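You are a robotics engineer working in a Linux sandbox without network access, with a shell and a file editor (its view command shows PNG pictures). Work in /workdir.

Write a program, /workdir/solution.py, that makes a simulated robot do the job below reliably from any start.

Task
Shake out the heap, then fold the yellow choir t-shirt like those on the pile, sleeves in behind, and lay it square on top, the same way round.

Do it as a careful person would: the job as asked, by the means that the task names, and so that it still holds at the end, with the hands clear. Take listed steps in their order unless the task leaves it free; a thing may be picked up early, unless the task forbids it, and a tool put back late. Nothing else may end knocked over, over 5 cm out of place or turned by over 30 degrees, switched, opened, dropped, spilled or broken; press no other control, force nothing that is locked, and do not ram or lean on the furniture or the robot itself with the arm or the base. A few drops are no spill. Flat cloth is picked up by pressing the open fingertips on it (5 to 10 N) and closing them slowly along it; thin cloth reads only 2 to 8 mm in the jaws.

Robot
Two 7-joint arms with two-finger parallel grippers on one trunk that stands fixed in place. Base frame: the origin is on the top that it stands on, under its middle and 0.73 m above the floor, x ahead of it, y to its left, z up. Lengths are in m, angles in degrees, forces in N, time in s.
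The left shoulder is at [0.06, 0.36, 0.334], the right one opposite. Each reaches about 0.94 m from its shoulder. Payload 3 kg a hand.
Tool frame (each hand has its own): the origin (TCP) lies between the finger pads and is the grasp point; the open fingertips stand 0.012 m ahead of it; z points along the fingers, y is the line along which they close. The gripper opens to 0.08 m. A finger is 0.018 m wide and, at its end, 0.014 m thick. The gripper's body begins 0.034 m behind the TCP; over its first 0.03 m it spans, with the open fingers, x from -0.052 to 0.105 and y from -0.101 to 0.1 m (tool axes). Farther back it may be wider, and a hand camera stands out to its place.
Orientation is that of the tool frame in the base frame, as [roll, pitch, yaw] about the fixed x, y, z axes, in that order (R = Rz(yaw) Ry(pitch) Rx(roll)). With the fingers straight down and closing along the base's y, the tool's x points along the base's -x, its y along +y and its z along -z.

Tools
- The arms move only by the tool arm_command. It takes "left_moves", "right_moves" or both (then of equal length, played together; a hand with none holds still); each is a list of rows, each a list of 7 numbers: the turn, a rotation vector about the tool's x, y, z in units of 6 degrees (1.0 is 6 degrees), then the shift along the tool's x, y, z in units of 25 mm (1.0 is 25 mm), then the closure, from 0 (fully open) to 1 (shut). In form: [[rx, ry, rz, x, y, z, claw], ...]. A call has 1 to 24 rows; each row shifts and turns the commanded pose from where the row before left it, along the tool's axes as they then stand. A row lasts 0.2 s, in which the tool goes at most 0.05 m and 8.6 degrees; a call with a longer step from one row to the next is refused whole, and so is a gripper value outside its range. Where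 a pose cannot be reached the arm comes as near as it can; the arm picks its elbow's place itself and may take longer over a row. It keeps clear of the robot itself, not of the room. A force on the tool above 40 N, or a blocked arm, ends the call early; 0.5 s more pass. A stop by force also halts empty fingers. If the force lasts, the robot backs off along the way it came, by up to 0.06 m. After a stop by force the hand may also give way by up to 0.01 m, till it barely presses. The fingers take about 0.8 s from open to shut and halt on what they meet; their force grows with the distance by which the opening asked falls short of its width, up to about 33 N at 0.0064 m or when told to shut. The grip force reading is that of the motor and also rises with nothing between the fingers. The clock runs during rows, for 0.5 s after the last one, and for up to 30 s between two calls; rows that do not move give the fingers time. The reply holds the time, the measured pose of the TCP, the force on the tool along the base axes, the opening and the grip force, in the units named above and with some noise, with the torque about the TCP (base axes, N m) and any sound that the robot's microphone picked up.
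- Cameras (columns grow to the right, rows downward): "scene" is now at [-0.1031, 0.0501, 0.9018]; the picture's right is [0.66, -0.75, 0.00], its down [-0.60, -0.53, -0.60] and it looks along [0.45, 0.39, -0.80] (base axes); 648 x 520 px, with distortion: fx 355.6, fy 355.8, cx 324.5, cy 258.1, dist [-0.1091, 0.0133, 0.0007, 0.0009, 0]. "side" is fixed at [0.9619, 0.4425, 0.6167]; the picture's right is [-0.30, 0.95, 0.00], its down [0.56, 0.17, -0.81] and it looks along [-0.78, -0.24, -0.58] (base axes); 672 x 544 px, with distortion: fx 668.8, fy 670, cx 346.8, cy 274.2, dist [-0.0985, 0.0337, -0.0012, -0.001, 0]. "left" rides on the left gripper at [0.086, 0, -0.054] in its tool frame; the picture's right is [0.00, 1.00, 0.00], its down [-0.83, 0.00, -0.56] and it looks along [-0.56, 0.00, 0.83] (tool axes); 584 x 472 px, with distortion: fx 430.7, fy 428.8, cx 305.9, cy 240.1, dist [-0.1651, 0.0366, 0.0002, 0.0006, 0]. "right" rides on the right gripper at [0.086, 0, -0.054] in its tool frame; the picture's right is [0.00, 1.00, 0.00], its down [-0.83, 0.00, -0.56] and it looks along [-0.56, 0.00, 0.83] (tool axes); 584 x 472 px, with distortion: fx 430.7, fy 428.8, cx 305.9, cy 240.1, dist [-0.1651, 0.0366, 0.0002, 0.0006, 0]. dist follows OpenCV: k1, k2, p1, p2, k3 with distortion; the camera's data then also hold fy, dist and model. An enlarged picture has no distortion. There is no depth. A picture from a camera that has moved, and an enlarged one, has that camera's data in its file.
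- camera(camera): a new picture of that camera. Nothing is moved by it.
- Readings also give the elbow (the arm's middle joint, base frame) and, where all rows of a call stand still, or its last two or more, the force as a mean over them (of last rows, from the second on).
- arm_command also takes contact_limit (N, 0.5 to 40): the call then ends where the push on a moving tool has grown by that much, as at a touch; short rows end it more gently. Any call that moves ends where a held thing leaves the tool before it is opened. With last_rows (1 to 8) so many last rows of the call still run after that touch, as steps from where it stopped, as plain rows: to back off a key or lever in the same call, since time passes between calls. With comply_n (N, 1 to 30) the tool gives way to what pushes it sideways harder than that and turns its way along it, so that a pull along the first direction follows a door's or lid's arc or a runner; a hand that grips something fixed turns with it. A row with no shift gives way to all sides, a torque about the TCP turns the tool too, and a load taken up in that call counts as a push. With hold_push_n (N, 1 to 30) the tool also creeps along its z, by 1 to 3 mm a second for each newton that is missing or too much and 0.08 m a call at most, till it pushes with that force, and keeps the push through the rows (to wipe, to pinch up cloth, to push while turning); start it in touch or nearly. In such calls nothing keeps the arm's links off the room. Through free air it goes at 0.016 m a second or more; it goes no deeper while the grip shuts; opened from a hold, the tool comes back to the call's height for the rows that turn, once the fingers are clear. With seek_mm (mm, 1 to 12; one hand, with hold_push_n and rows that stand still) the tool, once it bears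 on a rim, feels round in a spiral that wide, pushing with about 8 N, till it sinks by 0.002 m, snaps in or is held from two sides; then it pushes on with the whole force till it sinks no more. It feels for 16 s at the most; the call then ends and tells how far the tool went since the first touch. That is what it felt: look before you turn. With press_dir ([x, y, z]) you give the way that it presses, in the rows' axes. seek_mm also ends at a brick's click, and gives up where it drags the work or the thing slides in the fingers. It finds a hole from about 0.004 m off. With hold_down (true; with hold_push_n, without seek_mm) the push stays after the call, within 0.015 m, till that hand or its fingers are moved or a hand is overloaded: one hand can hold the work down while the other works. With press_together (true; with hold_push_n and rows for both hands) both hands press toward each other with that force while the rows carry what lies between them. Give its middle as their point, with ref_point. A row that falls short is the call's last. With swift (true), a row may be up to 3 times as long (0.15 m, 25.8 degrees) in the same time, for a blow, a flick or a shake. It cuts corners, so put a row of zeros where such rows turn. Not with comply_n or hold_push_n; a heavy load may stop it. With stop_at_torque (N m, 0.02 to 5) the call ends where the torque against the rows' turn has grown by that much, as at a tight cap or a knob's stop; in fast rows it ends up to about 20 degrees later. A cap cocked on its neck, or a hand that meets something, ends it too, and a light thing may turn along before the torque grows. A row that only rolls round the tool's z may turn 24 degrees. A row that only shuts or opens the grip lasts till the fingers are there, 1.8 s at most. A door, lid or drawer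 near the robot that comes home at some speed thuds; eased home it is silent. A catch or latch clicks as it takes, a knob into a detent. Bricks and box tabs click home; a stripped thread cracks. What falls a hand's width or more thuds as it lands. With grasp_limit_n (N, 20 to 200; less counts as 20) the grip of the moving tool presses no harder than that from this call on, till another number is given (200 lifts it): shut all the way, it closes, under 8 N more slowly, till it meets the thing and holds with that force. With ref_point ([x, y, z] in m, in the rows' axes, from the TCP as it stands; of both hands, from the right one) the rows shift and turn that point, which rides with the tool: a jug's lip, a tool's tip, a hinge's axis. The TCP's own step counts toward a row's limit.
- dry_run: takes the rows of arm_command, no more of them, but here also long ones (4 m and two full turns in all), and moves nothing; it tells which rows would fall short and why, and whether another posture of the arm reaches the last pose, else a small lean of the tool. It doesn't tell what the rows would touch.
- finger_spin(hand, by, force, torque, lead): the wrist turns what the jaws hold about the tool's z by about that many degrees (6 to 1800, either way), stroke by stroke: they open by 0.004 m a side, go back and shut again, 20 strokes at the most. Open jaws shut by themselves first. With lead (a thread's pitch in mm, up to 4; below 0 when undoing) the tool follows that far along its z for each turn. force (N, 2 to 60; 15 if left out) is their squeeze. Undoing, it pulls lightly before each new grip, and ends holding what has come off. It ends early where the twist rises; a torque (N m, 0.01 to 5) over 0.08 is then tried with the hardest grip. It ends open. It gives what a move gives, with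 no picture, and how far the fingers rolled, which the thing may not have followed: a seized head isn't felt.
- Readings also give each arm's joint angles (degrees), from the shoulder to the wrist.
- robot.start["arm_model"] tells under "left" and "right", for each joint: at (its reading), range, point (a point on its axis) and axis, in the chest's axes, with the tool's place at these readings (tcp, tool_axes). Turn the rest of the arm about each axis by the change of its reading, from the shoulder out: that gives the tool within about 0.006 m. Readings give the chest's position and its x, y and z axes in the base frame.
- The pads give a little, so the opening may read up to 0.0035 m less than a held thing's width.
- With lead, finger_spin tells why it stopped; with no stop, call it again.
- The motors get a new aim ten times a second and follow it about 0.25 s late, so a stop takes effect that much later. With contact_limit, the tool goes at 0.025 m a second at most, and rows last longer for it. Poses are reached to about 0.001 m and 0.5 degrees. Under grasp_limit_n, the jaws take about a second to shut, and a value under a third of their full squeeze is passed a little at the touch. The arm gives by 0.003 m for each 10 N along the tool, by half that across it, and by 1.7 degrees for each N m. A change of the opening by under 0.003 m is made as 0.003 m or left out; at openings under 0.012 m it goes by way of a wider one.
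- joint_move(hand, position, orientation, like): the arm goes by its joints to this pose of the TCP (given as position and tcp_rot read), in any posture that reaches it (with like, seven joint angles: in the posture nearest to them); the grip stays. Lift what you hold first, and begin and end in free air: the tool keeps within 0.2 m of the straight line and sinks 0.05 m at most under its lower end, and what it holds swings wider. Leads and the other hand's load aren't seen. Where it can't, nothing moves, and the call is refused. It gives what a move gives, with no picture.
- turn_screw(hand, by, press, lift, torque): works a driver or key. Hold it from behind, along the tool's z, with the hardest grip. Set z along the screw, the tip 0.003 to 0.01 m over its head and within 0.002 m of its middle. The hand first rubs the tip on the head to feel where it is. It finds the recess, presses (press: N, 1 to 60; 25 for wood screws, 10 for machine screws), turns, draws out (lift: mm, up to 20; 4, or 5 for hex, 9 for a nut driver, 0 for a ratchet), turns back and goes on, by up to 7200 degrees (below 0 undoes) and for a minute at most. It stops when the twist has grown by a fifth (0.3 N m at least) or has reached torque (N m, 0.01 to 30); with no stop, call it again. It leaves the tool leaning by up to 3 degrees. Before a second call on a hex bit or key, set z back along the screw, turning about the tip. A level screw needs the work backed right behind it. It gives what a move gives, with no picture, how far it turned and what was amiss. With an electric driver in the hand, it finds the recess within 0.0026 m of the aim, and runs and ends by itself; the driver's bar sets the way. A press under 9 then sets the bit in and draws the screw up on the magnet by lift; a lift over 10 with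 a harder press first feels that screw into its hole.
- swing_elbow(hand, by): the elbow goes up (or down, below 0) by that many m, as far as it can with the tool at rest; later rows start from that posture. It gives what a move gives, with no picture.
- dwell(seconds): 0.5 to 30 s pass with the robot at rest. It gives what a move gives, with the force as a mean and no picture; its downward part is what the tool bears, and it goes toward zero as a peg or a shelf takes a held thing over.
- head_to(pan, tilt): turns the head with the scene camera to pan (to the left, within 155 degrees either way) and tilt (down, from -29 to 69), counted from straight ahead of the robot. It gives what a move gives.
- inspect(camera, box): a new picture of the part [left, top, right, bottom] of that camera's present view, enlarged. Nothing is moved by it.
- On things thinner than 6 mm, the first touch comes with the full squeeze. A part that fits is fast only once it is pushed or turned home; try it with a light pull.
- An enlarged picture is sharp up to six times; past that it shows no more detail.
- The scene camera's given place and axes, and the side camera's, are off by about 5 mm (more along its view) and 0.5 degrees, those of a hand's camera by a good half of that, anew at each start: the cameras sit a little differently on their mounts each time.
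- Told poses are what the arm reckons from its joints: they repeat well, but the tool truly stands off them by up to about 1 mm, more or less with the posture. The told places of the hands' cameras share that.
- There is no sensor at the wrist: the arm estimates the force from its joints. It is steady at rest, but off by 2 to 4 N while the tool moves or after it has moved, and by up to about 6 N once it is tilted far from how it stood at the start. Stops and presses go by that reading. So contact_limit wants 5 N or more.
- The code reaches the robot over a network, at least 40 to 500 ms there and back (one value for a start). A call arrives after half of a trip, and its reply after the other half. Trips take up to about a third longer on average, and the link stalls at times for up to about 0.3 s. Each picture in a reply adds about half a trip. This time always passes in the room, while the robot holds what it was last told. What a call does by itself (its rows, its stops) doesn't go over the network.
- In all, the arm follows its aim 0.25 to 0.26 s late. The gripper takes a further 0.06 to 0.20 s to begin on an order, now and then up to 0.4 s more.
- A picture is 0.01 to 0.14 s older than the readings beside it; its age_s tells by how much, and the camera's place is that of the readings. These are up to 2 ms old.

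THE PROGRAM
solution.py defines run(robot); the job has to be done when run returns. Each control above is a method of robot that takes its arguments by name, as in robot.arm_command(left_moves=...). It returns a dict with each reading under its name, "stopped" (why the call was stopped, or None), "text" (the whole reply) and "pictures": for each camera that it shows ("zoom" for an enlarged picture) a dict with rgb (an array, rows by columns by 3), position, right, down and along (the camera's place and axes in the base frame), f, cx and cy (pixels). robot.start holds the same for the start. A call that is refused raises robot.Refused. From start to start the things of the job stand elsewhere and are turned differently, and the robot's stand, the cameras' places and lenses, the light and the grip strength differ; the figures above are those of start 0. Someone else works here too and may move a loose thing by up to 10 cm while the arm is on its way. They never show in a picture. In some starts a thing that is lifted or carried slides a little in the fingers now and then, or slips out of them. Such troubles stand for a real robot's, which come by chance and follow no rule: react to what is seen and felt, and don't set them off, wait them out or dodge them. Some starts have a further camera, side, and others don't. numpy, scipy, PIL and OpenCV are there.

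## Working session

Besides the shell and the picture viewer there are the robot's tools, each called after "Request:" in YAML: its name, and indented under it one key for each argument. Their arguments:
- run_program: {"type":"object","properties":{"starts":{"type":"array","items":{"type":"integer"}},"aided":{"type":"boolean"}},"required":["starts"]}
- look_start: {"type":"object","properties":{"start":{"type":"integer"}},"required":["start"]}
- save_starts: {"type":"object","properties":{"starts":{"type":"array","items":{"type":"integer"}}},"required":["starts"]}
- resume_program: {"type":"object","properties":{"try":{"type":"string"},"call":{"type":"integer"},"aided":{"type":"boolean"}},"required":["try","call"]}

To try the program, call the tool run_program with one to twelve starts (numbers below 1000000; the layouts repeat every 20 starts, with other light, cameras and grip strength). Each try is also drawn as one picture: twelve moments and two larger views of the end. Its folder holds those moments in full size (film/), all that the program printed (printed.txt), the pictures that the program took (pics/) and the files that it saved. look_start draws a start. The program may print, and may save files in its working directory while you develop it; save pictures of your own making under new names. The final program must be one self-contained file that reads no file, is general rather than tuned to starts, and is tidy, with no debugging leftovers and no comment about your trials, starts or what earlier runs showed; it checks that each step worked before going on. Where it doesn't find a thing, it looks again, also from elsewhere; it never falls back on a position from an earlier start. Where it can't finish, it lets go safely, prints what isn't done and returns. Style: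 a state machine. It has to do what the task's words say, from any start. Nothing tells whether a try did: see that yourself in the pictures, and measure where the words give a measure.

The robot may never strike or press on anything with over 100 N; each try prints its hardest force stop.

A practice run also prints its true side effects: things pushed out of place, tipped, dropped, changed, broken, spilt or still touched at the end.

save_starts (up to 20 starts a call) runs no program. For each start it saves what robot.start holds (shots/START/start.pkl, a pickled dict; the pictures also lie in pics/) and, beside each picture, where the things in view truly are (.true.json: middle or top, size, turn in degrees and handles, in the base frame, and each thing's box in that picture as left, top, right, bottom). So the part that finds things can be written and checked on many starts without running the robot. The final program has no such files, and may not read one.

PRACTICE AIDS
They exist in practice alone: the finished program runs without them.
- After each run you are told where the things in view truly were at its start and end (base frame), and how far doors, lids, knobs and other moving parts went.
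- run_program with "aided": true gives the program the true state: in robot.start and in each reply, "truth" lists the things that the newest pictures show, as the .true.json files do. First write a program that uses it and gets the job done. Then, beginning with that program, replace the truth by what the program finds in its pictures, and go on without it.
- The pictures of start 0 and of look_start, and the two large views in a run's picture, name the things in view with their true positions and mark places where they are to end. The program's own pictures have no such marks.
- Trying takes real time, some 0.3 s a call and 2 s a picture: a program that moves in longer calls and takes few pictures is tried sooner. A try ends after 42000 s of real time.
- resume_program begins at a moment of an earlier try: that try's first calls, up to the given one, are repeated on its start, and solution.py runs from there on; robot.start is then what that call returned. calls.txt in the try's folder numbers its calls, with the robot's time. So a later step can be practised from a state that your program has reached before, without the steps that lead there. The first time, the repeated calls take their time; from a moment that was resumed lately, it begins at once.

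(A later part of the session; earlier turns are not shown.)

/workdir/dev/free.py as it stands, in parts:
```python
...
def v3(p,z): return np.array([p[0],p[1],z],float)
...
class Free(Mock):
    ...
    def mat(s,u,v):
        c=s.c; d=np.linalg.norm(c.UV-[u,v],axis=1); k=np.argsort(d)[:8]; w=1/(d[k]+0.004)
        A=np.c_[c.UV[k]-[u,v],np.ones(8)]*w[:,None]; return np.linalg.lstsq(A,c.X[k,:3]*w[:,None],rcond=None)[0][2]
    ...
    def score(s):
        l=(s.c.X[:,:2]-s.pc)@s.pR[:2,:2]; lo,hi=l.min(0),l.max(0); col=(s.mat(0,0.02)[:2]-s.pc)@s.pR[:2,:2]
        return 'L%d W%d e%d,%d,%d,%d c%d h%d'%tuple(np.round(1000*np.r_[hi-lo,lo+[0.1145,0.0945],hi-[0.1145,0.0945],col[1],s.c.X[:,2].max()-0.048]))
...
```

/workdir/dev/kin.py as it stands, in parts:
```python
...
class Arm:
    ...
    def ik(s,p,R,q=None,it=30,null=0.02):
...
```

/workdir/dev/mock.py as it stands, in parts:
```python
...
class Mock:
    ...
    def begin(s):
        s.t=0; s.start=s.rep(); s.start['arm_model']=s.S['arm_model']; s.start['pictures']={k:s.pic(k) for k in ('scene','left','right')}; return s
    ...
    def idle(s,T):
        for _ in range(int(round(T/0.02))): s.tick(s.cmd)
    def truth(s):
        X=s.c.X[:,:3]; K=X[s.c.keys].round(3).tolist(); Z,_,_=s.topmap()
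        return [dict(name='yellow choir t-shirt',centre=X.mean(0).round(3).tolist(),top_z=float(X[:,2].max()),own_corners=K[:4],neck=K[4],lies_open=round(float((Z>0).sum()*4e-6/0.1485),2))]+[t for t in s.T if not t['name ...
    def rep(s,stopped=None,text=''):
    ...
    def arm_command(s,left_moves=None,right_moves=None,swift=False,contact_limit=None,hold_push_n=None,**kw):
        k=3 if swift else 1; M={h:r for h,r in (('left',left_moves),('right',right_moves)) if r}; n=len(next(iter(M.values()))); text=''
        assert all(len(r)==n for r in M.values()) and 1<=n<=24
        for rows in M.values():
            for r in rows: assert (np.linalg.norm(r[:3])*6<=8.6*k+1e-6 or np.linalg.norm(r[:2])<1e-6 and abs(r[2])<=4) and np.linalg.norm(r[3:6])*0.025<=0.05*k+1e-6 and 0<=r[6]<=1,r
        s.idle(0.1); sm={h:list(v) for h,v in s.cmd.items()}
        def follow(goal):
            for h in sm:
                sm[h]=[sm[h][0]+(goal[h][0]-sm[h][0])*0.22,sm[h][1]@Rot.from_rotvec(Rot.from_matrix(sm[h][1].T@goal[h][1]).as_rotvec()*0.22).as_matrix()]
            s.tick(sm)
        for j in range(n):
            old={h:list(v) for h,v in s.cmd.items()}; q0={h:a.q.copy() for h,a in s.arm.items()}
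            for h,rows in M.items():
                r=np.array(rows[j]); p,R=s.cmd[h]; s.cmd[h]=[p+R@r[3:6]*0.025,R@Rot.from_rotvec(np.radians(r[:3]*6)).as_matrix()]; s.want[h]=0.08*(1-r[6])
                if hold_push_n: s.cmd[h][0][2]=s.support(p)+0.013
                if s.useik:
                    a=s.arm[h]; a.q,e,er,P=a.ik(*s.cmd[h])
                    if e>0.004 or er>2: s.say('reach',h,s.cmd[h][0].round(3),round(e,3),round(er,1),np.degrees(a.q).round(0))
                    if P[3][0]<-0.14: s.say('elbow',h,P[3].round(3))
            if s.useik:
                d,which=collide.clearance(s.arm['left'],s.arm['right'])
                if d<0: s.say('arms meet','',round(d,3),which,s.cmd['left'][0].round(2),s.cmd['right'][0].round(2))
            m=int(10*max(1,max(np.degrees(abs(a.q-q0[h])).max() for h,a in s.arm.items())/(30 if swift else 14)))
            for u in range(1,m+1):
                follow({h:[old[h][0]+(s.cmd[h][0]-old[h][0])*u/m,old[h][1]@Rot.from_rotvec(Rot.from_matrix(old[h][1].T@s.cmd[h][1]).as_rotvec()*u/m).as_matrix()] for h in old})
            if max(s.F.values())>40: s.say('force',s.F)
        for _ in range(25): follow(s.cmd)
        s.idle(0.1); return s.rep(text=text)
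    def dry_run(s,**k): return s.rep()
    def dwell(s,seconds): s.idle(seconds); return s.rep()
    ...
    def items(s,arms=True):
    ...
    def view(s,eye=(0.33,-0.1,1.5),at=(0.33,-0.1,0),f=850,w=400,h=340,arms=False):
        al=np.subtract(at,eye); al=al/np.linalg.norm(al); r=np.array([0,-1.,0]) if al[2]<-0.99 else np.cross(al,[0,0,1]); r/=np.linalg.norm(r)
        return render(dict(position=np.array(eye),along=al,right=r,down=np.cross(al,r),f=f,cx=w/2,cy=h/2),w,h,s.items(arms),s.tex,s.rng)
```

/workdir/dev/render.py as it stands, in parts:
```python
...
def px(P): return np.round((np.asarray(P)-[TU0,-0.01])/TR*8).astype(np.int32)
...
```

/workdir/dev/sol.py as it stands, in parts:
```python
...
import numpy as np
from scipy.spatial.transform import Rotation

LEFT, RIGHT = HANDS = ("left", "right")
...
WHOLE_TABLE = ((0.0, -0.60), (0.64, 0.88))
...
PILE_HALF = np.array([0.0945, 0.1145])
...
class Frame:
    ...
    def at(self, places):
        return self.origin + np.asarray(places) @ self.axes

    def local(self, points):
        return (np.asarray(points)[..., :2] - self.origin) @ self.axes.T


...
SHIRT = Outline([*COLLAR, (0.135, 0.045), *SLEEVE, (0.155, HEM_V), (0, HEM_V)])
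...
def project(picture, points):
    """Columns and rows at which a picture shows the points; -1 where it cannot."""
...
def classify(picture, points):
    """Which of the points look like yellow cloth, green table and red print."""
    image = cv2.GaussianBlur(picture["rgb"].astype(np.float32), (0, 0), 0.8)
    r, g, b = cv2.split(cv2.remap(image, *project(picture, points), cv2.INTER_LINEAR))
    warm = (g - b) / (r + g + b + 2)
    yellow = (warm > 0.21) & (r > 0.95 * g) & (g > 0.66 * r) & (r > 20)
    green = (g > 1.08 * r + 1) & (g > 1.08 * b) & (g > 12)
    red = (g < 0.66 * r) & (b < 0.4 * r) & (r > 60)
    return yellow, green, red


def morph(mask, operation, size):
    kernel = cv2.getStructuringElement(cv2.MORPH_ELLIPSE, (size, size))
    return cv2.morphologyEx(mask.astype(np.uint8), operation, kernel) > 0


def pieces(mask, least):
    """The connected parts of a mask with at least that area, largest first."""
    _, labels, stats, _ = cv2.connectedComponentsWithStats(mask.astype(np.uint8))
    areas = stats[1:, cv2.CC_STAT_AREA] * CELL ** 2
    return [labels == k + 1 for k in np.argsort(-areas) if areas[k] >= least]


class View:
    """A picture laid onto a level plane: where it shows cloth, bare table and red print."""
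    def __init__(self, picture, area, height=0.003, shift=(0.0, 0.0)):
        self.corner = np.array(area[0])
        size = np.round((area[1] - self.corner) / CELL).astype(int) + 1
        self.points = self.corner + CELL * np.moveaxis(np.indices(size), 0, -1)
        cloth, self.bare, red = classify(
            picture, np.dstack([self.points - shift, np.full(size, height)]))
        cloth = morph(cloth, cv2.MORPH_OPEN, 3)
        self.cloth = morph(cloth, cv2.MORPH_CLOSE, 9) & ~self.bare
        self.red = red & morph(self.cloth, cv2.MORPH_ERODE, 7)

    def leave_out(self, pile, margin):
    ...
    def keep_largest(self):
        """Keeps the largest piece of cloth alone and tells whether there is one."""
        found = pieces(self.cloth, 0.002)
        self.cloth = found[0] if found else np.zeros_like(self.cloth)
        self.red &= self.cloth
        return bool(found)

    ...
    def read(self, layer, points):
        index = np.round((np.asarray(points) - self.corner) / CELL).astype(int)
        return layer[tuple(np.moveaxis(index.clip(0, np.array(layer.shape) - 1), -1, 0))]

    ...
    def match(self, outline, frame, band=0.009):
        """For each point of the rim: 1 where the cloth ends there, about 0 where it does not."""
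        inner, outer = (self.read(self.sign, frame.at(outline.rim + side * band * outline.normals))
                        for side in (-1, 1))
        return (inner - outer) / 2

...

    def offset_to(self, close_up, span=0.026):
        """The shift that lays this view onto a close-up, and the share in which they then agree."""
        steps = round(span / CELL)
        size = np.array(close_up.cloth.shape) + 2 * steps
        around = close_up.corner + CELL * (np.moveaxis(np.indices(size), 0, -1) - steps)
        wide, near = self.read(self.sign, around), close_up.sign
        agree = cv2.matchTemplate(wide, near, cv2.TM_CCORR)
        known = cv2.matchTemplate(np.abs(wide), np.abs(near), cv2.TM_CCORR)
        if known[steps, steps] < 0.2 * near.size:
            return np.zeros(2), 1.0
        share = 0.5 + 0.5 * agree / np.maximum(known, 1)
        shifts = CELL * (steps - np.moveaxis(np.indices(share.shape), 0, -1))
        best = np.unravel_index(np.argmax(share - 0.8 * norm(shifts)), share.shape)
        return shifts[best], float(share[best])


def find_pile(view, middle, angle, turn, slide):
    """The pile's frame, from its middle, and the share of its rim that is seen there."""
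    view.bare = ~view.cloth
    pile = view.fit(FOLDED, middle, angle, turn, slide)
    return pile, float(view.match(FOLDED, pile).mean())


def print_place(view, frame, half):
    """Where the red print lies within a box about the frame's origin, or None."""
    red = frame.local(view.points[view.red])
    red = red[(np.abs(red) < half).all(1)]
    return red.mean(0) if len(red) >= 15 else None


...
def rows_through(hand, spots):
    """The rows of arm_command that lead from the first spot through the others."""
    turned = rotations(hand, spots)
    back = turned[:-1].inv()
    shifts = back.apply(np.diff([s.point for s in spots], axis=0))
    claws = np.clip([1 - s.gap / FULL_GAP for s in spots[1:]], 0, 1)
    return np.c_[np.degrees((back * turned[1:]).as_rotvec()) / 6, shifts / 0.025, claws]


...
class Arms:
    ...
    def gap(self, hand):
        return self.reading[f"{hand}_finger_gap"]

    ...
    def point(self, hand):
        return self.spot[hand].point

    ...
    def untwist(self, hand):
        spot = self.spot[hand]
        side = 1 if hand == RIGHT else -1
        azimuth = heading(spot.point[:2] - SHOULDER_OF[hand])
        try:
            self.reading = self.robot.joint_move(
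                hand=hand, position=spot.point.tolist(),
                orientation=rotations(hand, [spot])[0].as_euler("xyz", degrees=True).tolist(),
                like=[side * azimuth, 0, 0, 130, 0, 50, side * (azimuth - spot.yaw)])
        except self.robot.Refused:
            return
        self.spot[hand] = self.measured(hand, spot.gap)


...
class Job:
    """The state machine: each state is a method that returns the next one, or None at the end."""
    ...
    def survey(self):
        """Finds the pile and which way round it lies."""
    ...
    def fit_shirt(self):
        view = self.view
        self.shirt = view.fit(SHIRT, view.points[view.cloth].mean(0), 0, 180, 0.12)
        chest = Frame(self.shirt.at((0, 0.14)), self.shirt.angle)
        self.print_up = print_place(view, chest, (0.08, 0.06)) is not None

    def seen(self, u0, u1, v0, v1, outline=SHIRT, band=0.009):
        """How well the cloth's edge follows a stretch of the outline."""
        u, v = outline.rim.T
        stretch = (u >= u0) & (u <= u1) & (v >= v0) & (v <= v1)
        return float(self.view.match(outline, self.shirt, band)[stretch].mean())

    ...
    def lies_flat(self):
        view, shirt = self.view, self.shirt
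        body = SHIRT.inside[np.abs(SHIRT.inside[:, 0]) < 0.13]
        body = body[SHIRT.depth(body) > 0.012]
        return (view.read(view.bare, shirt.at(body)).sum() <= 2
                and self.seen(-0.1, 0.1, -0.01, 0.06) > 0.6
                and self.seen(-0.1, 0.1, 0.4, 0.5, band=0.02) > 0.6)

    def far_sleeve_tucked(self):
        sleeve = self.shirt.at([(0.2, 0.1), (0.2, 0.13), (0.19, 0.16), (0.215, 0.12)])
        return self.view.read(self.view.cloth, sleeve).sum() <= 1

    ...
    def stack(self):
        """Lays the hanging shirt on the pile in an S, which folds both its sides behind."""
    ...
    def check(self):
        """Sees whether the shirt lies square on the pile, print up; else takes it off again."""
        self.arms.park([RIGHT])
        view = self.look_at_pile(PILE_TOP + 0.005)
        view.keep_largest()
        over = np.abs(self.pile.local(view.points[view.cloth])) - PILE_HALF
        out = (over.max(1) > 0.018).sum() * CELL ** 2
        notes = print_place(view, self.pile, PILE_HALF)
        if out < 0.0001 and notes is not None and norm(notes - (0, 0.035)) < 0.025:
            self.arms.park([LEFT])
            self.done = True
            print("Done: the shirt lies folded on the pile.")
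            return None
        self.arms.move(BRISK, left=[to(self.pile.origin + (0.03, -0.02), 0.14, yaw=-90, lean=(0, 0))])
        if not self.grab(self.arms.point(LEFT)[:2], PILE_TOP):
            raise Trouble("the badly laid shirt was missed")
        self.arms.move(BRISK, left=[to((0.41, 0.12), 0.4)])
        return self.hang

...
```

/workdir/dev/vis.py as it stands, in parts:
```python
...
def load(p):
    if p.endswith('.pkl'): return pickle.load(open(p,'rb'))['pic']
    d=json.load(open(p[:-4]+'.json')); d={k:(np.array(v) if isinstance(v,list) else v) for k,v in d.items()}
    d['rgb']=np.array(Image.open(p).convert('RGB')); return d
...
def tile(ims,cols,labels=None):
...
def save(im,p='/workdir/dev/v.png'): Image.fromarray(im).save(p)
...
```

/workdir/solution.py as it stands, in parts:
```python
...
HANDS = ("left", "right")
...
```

View /workdir/dev/v.png

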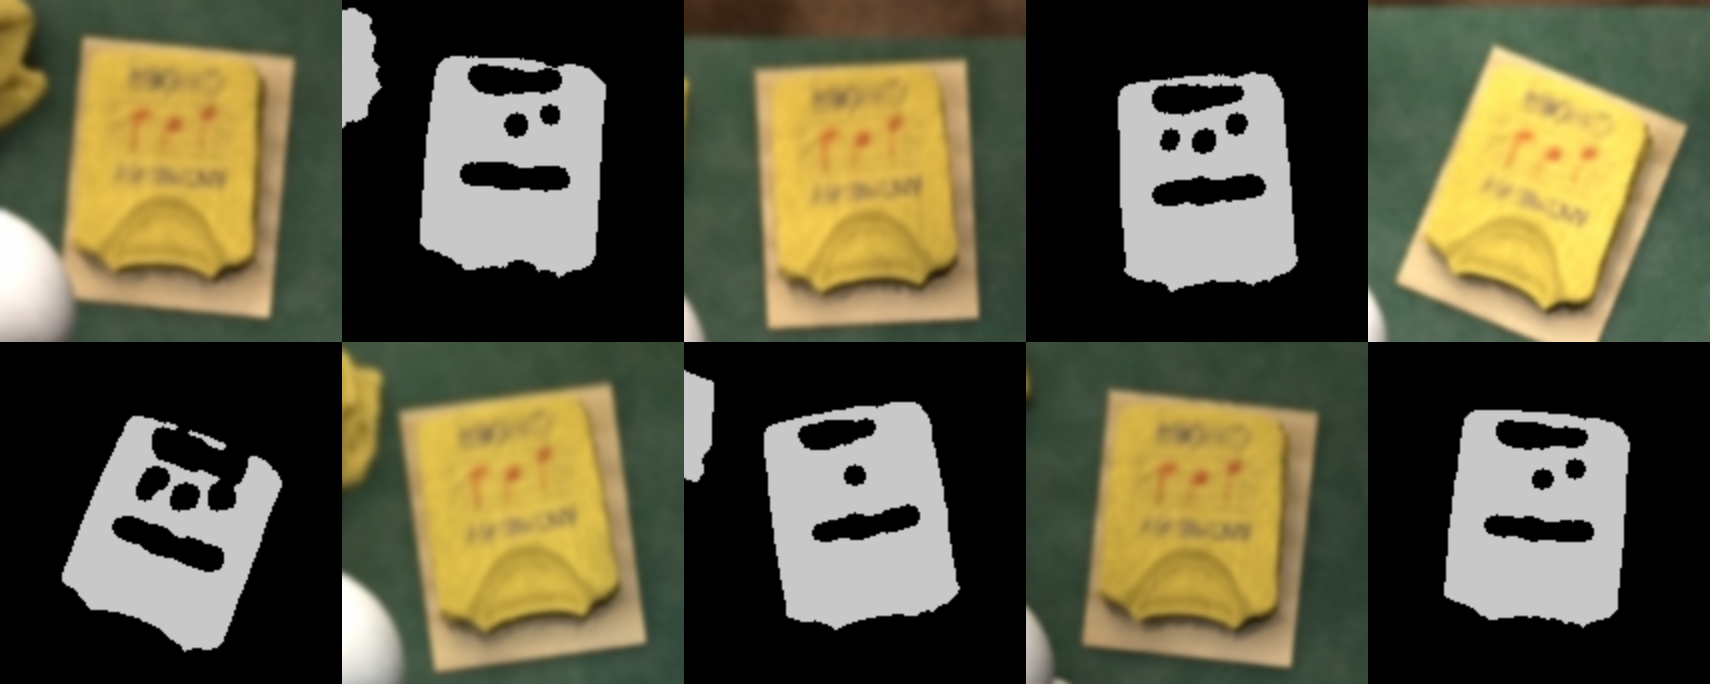

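```bash
cd /workdir; python3 - <<'E'
s=open('dev/sol.py').read()
s=s.replace('''    """Which of the points look like yellow cloth, green table and red print."""''','''    """Which of the points look like yellow cloth and green table, and how red they are."""''')
s=s.replace('''(warm > 0.21)''','(warm > 0.18)')
s=s.replace('''    red = (g < 0.66 * r) & (b < 0.4 * r) & (r > 60)
    return yellow, green, red
''','''    return yellow, green, (r + 12) / (g + 12) * (r > 60)
''')
s=s.replace('''        cloth, self.bare, red = classify(''','''        cloth, self.bare, redness = classify(''')
s=s.replace('''        self.cloth = morph(cloth, cv2.MORPH_CLOSE, 9) & ~self.bare
        self.red = red & morph(self.cloth, cv2.MORPH_ERODE, 7)
''','''        self.cloth = binary_fill_holes(morph(cloth, cv2.MORPH_CLOSE, 7)) & ~self.bare
        usual = np.percentile(redness[cloth], 70) if cloth.any() else np.inf
        self.red = (redness > 1.13 * usual) & morph(self.cloth, cv2.MORPH_ERODE, 7)
''')
s=s.replace("from scipy.spatial","from scipy.ndimage import binary_fill_holes\nfrom scipy.spatial")
open('dev/sol.py','w').write(s)
E
cat > dev/draw.py <<'E'
import numpy as np, cv2
def draw(view,pic=None,frames=(),marks=(),z=0.003,shift=(0,0),k=1.0,project=None):
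    if pic is not None:
        im=cv2.remap(pic['rgb'],*project(pic,np.dstack([view.points-shift,view.points[...,0]*0+z])),1)
    else: im=np.dstack([view.cloth*200,view.cloth*170+view.bare*70,view.bare*50]).astype('u1')
    im=im.copy(); im[view.red]=(255,0,0); im=np.ascontiguousarray(cv2.resize(im[::-1,::-1],None,fx=k,fy=k))
    top=view.points[-1,-1]; px=lambda P:np.round(((top-np.asarray(P)[...,:2])[...,::-1]/0.002+0.5)*k-0.5).astype(np.int32)
    for o,f in frames: cv2.polylines(im,[px(f.at(o.ring))],True,(0,255,255),1)
    for p in marks: cv2.circle(im,tuple(px(p).tolist()),4,(255,0,255),1)
    return im
E
cat > /tmp/a.py <<'E'
import sys,time,glob; sys.path.insert(0,'/workdir/dev')
from vis import tile,save,pickle,json,np,cv2,top,load
import sol
from sol import *
from draw import draw
out=[]
for n in range(20):
    S=pickle.load(open(f'shots/{n}/start.pkl','rb')); T=json.load(open(f'shots/{n}/pics/000_scene.true.json'))['things']
    p=[t for t in T if t['name'].startswith('folded')][0]; h=T[0]
    class R: start=S
    j=Job(R); s=j.survey()
    v=View(S['pictures']['scene'],WHOLE_TABLE,0.042); fits=[round(find_pile(v,v.points[q].mean(0),0,180,0.06)[1],2) for q in pieces(v.cloth,0.015)]
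    print(n,s.__name__,((j.pile.origin-p['centre'][:2])*1000).round(),round(j.pile.angle-p['yaw']+90,1),fits,v.red.sum(),print_place(v,j.pile,PILE_HALF).round(3),round(j.view.area,3))
ims=[];L=[]
for f in ['005_start0/l0','005_start0/d1','005_start0/f1','005_start0/f2','005_start0/f4','005_start0/f6','005_start1/l0','005_start1/d1','005_start2/l0','005_start2/d1','005_start2/f1','005_start0/f1z']:
    pic=load(f'runs/{f}.pkl'); j.view=v=View(pic,((0.06,-0.58),(0.62,0.05))); v.keep_largest(); t=time.process_time(); j.fit_shirt(); t=time.process_time()-t
    L.append('%s up%d %.2f'%(f[4:],j.print_up,v.area)); print(f,'%.2fs'%t,j.shirt.origin.round(3),round(j.shirt.angle),'red',v.red.sum(),'shoulder',round(j.seen(0.04,0.22,-0.01,0.1),2),'flat',j.lies_flat(),j.far_sleeve_tucked(),round(j.seen(0.04, 0.135, -0.01, 0.06),2),round(j.seen(0.0, 0.2, 0.3, 0.5),2))
    ims.append(draw(v,pic,[(SHIRT,j.shirt)],k=1.4,project=sol.project))
save(tile(ims,4,L))
E
python3 /tmp/a.py
```

```text
0 take_heap [-3.  2.] 0.5 [1.0, 0.45] 175 [0.002 0.046] 0.03
1 take_heap [-9.  5.] 0.5 [1.0, 0.45] 168 [0.003 0.047] 0.03
2 take_heap [5. 1.] 2.0 [0.99, 0.45] 152 [0.002 0.047] 0.03
3 take_heap [-11.  -8.] 0.0 [1.0, 0.45] 170 [0.    0.047] 0.027
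4 take_heap [3. 4.] 0.5 [1.0, 0.54] 175 [0.002 0.046] 0.032
5 take_heap [-21.  -1.] 1.0 [0.97, 0.54] 118 [0.003 0.046] 0.027
6 take_heap [6. 3.] 0.5 [1.0, 0.61] 169 [0.001 0.047] 0.035
7 take_heap [-7. -7.] 1.0 [1.0, 0.47] 161 [0.    0.047] 0.03
8 take_heap [-3. -5.] 1.5 [1.0, 0.46] 168 [0.001 0.048] 0.029
9 take_heap [-2.  3.] 0.0 [1.0, 0.46] 169 [0.002 0.048] 0.03
10 take_heap [-9. -8.] 0.0 [1.0, 0.62] 157 [0.002 0.046] 0.034
11 take_heap [-2. -3.] 0.5 [1.0, 0.47] 165 [0.001 0.047] 0.031
12 take_heap [-8. 10.] 1.5 [1.0, 0.43] 209 [0.007 0.045] 0.029
13 take_heap [ 1. -6.] 1.5 [1.0, 0.49] 201 [0.004 0.045] 0.031
14 take_heap [-5. -0.] 2.0 [1.0, 0.55] 170 [0.003 0.045] 0.036
15 take_heap [-1. -3.] 1.5 [1.0, 0.62] 170 [0.001 0.046] 0.036
16 take_heap [7. 1.] 1.5 [1.0, 0.54] 184 [0.005 0.044] 0.035
17 take_heap [-14.  -7.] 0.5 [0.99, 0.47] 156 [0.004 0.045] 0.029
18 take_heap [-5.  1.] 0.5 [0.99, 0.49] 158 [0.003 0.045] 0.029
19 take_heap [-4. 17.] 1.5 [1.0, 0.45] 161 [0.001 0.046] 0.03
005_start0/l0 0.07s [0.6   0.154] -112 red 50 shoulder 0.0 flat False True 0.0 0.21
005_start0/d1 0.07s [ 0.405 -0.018] -119 red 0 shoulder 0.83 flat False False 0.82 -0.05
005_start0/f1 0.07s [0.361 0.009] -87 red 153 shoulder 0.38 flat False True 0.45 0.79
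005_start0/f2 0.07s [ 0.271 -0.006] -67 red 0 shoulder 0.29 flat False False 0.0 0.23
005_start0/f4 0.07s [0.277 0.006] -70 red 0 shoulder 1.0 flat False False 1.0 0.73
005_start0/f6 0.07s [0.289 0.007] -69 red 0 shoulder 0.62 flat False True 1.0 0.57
005_start1/l0 0.07s [0.596 0.166] -113 red 64 shoulder 0.0 flat False True 0.0 0.27
005_start1/d1 0.07s [ 0.39  -0.037] -118 red 0 shoulder 0.93 flat False False 0.91 0.07
005_start2/l0 0.07s [ 0.339 -0.063] -31 red 0 shoulder 0.67 flat False True 0.95 0.0
005_start2/d1 0.07s [ 0.052 -0.21 ] -18 red 32 shoulder 0.05 flat False False 0.0 0.95
005_start2/f1 0.07s [ 0.155 -0.296] -72 red 0 shoulder 0.52 flat False False 0.59 0.0
005_start0/f1z 0.07s [0.361 0.009] -87 red 150 shoulder 0.36 flat False True 0.45 0.79
```

View /workdir/dev/v.png

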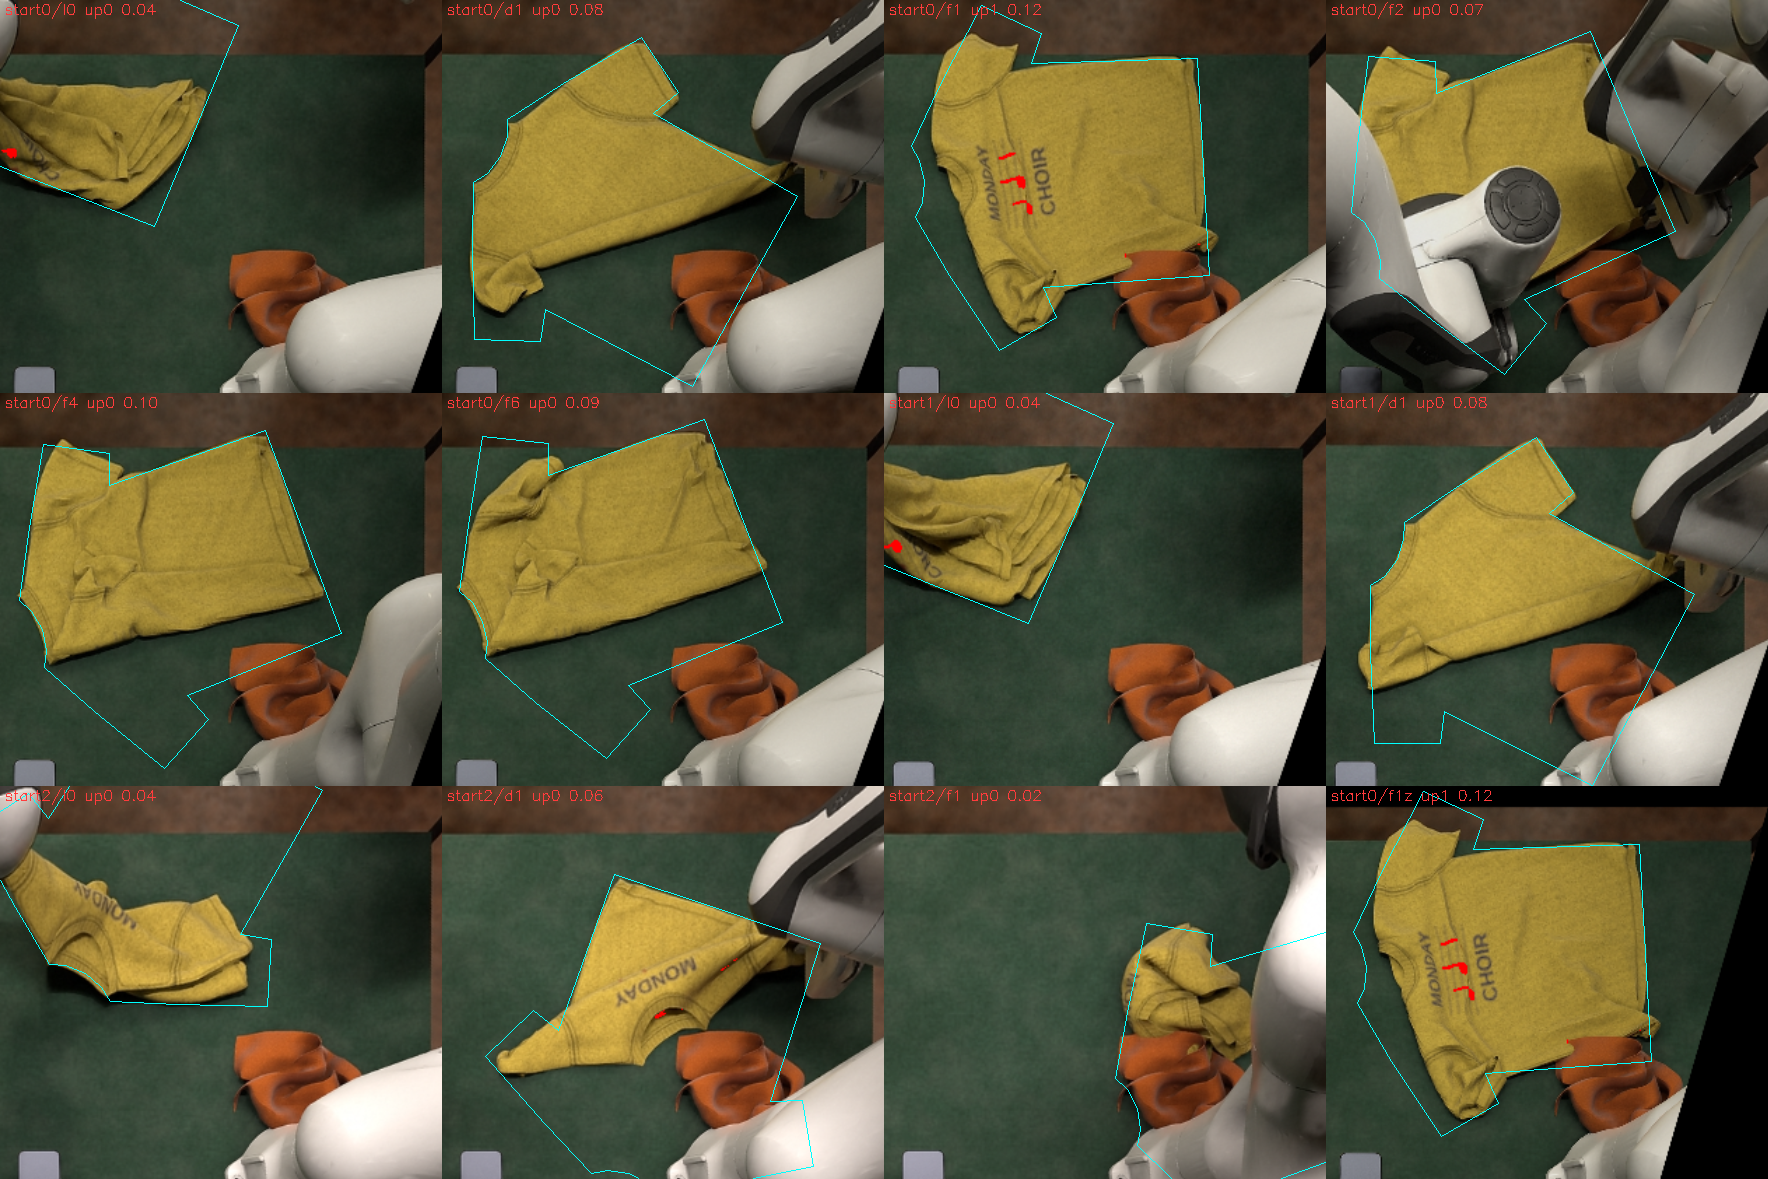

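```bash
cd /workdir; sed -i 's/def offset_to(self, close_up, span=0.026)/def offset_to(self, close_up, span=0.034)/; s/norm(notes - (0, 0.035))/norm(notes - (0, 0.042))/' dev/sol.py
cat > dev/wrap.py <<'E'


# ================================================================ development wrapper
import time as _time, pickle as _pickle
_LOG, _VIEWS, _T0 = [], [], _time.time()
def _fmt(v):
    if isinstance(v, (np.ndarray, np.floating, float)): return str(np.round(v, 3).tolist())
    return str(v)
def log(*a):
    _LOG.append(" ".join(map(_fmt, a))); open("log.txt", "w").write("\n".join(_LOG) + "\n")
class Proxy:
    def __init__(s, r): s.r, s.start, s.Refused, s.n, s.t, s.truth = r, r.start, r.Refused, 0, r.start["time_s"], None
    def __getattr__(s, name):
        def call(**k):
            rep = getattr(s.r, name)(**k); s.n += 1; s.t = rep.get("time_s", s.t)
            T = rep.get("truth") or []; T = T if isinstance(T, list) else T["things"]
            T = [t for t in T if t["name"].startswith("yellow")]
            if name in ("camera", "inspect"): s.truth = T[0] if T else None
            if name in ("arm_command", "joint_move"):
                hs = [h for h in HANDS if h + "_moves" in k or k.get("hand") == h]
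                odd = [l[:170] for l in rep["text"].split("\n") if any(w in l for w in ("reach", "stopped", "leant", "thud", "touch", "slid"))]
                log(f"  #{s.n} t={s.t:.1f} r={_time.time()-_T0:.0f}", name[0], *[f"| {h[0]}{len(k.get(h+'_moves',''))} {np.round(rep[h+'_position'],3).tolist()} F{rep[h+'_contact_force']} g{rep[h+'_finger_gap']*1000:.1f} e{rep[h+'_elbow'][0]:.2f} q3={rep[h+'_joint angles'][2]:.0f}" for h in hs], *odd)
            return rep
        return call
_init, _fit, _off = View.__init__, View.fit, View.offset_to
def _vinit(self, picture, area, height=0.003, shift=(0.0, 0.0)):
    _init(self, picture, area, height, shift)
    self.rec = dict(pic=picture, area=area, height=height, shift=np.array(shift), frames=[], marks=[], label=f"#{_P.n} {_P.t:.0f}s {_P.state}", truth=_P.truth, view=self)
    _VIEWS.append(self.rec)
def _vfit(self, outline, *a):
    f = _fit(self, outline, *a); self.rec["frames"].append(f.at(outline.ring)); log("    fit", f.origin, f.angle, "match", float(self.match(outline, f).mean())); return f
def _voff(self, close, **k):
    r = _off(self, close, **k); log("    offset", r[0], "agree", r[1]); close.rec["marks"].append(close.points.mean((0, 1)) + r[0]); return r
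View.__init__, View.fit, View.offset_to = _vinit, _vfit, _voff
_count = [0]
def _dump():
    while _VIEWS:
        r = _VIEWS.pop(0); v = r.pop("view"); r["masks"] = (v.cloth, v.bare, v.red); r["pic"] = dict(r["pic"]); r["pic"]["rgb"] = cv2.imencode(".jpg", r["pic"]["rgb"], [1, 96])[1]
        _pickle.dump(r, open(f"v{_count[0]:03d}.pkl", "wb")); _count[0] += 1
class DevJob(Job):
    def step(self, state):
        _P.state = state.__name__; log(f"== {state.__name__} after #{_P.n} t={_P.t:.1f} holding={sorted(self.arms.holding)}")
        if state.__name__ in STOP_AT: self.done = True; return None
        try: return state()
        except Exception as e:
            log("   TROUBLE", repr(e)); raise
        finally: _dump()
    def look(self):
        r = super().look(); t = _P.truth
        log("    look", r, "area", float(self.view.area), "edge", self.table_edge, "shift", self.shift, *(("truth", t["own_corners"], "neck", t["neck"], "open", t["lies_open"]) if t else ())); return r
    def pinch(self, **p):
        for h, q in p.items(): log("    pinch", h, q.place, "yaw", float(q.yaw)); self.view.rec["marks"].append(q.place)
        return super().pinch(**p)
    def hanging_length(self, top):
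        r = super().hanging_length(top); t = _P.truth; log("    length", r, *((t["own_corners"],) if t else ())); return r
    def seen(self, *a, **k):
        r = super().seen(*a, **k); log("    seen", a[:4], r); return r
    def fit_shirt(self):
        super().fit_shirt(); log("    print_up", self.print_up, "red", int(self.view.red.sum()), "right at", self.shirt.local(self.arms.point(RIGHT)))
STOP_AT = ()
TIME_LIMIT = 260.0
def run(robot):
    global _P
    _P = Proxy(robot); _P.state = "start"
    job = DevJob(_P); job.run(); log("END done", job.done, "t", _P.t, "real", _time.time() - _T0)
    return job
E
cat > dev/build.sh <<'E'
#!/bin/sh
cd /workdir; cat dev/sol.py dev/wrap.py "$@" > solution.py; python3 -c "import ast;ast.parse(open('/workdir/solution.py').read())"
E
chmod +x dev/build.sh
cat > dev/sheet.py <<'E'
import sys,glob,pickle; sys.path.insert(0,'/workdir/dev')
import numpy as np, cv2
from vis import project,tile,save
def one(f,size=330,area=None):
    r=pickle.load(open(f,'rb')); pic=dict(r['pic']); pic['rgb']=cv2.imdecode(pic['rgb'],1); lo,hi=map(np.array,area or r['area'])
    res=max(hi-lo)/size if max(hi-lo)>0.2 else 0.2/size
    X,Y=np.meshgrid(np.arange(hi[0],lo[0],-res),np.arange(hi[1],lo[1],-res),indexing='ij'); uv=project(pic,np.stack([X-r['shift'][0],Y-r['shift'][1],X*0+r['height']],-1)).astype('f')
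    im=np.ascontiguousarray(cv2.remap(pic['rgb'],uv[...,0],uv[...,1],cv2.INTER_LINEAR)); px=lambda P:np.round((hi-np.asarray(P)[...,:2])[...,::-1]/res).astype(np.int32)
    for ring in r['frames']: cv2.polylines(im,[px(ring)],True,(0,255,255),1)
    for p in r['marks']: cv2.circle(im,tuple(px(p).tolist()),4,(255,0,0),2)
    t=r['truth']
    if t and max(hi-lo)>0.2:
        for k,p in enumerate(t['own_corners']+[t['neck']]): cv2.putText(im,'HhSsN'[k],tuple((px(p)+[-4,4]).tolist()),0,0.4,(255,0,255),1)
    return im,r['label'],max(hi-lo)
def sheet(dirs,size=310,cols=6,small=False,first=0,last=999,extra=()):
    ims=[];L=[]
    for d in dirs:
        for f in sorted(glob.glob(d+'/v[0-9]*.pkl'))[first:last]:
            im,l,w=one(f,size)
            if 'survey' in l or (w<0.2 and not small): continue
            ims.append(im); L.append(d.split('_')[-1].split('/')[-1][-7:]+' '+l)
        for f in sorted(glob.glob(d+'/x*.png')): ims.append(cv2.imread(f)[:size,:size,::-1]); L.append(f.split('/')[-1][1:-4])
    save(tile(ims,cols,L))
if __name__=='__main__':
    a=[x for x in sys.argv[1:] if '=' not in x]; k={x.split('=')[0]:eval(x.split('=')[1]) for x in sys.argv[1:] if '=' in x}; sheet(a,**k)
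E
python3 - <<'E'
s=open('/workdir/dev/mock.py').read()
s=s.replace("""            if max(s.F.values())>40: s.say('force',s.F)
""","""                if contact_limit and max(s.F.values())>contact_limit*0.5: stopped='contact'; break
            if max(s.F.values())>40: s.say('force',s.F)
            if any(g0[h]>0.001 and s.gap[h]<0.0005 and s.want[h]<0.001 and g0[h]<0.012 and w0[h]<0.001 for h in s.arm): stopped='the held thing left the tool'
            if stopped: s.cmd={h:list(v) for h,v in sm.items()}; break
""").replace("s.idle(0.1); sm={h:list(v) for h,v in s.cmd.items()}","s.idle(0.1); sm={h:list(v) for h,v in s.cmd.items()}; stopped=None; g0=dict(s.gap); w0=dict(s.want)").replace("return s.rep(text=text)","return s.rep(stopped,text)")
s=s.replace("    def dry_run(","""    def joint_move(s,hand,position,orientation,like):
        a=s.arm[hand]; a.q=a.ik(*s.cmd[hand],q=np.radians(like),it=60)[0]; s.idle(2); return s.rep()
    def dry_run(""")
open('/workdir/dev/mock.py','w').write(s)
E
cat > dev/mrun.py <<'E'
import sys,time,os,shutil,io,contextlib,importlib.util,traceback; os.environ['OPENBLAS_NUM_THREADS']='1'; sys.path.insert(0,'/workdir/dev')
from free import *
import cv2; cv2.setNumThreads(1)
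def go(spec):
    n,seed,kw=spec; d=f'/tmp/m/r{n}_{seed}'; shutil.rmtree(d,ignore_errors=True); os.makedirs(d); os.chdir(d)
    sp=importlib.util.spec_from_file_location('sol','/workdir/solution.py'); sol=importlib.util.module_from_spec(sp); sp.loader.exec_module(sol)
    kw=dict(kw); sol.TIME_LIMIT=kw.pop('limit',300); m=Mock(n,seed,**kw).begin(); t=time.time(); out=io.StringIO()
    say=m.say
    def say2(*a):
        k=len(m.warn); say(*a)
        if len(m.warn)>k: sol.log('   !!',*a)
    m.say=say2; step=sol.DevJob.step
    def step2(job,state):
        try: pickle.dump((m,{k:v for k,v in job.__dict__.items() if k in('head','shift','table_edge','print_up','relays','holds')},job.pile and (job.pile.origin,job.pile.angle),job.shirt and (job.shirt.origin,job.shirt.angle)),open(f's_{state.__name__}.pkl','wb')) if 0 else 0
        finally: return step(job,state)
    with contextlib.redirect_stdout(out):
        try: sol.run(m)
        except Exception: traceback.print_exc(file=out)
    m.mat=lambda u,v:Free.mat(m,u,v); sc=Free.score(m)
    for k,e in enumerate(([0,0,1.5],[0.7,-1,0.6])): cv2.imwrite(f'x{k} {sc if k==0 else ""}.png',m.view(v3(m.pc,0.05)+e,v3(m.pc,0.05),f=1300,w=310,h=310)[...,::-1])
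    st=[l.split()[1] for l in open('log.txt') if l.startswith('==')]
    return f'--- {n},{seed} t={m.t:.0f} real={time.time()-t:.0f} {sc}\n'+' '.join(st)+'\n'+out.getvalue()[-1500:]
if __name__=='__main__':
    kw=eval(sys.argv[2]) if len(sys.argv)>2 else {}
    with Pool(2,maxtasksperchild=1) as p:
        for r in p.imap(go,[(n,s,kw) for n,s in eval(sys.argv[1])]): print(r,flush=True)
E
dev/build.sh && python3 dev/mrun.py "[(0,0),(5,0)]" "dict(layers='all',limit=200)"; python3 dev/sheet.py /tmp/m/r0_0 /tmp/m/r5_0
```

```text
--- 0,0 t=219 real=152 L169 W158 e56,-356,-4,-387 c-322 h34
survey take_heap hang hang take_second_corner spread take_shoulder take_hem hang take_second_corner spread take_shoulder take_hem hang take_second_corner spread take_shoulder take_hem hang hang hang hang
Not done: the shirt does not lie folded on the pile.

--- 5,0 t=217 real=123 L202 W225 e151,-268,124,-233 c-170 h32
survey take_heap hang hang take_second_corner spread take_shoulder lay assess take_hem hang take_second_corner spread take_shoulder take_hem hang take_second_corner spread take_shoulder take_hem hang take_second_corner spread take_shoulder take_hem hang take_second_corner spread
Not done: the shirt does not lie folded on the pile.
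```

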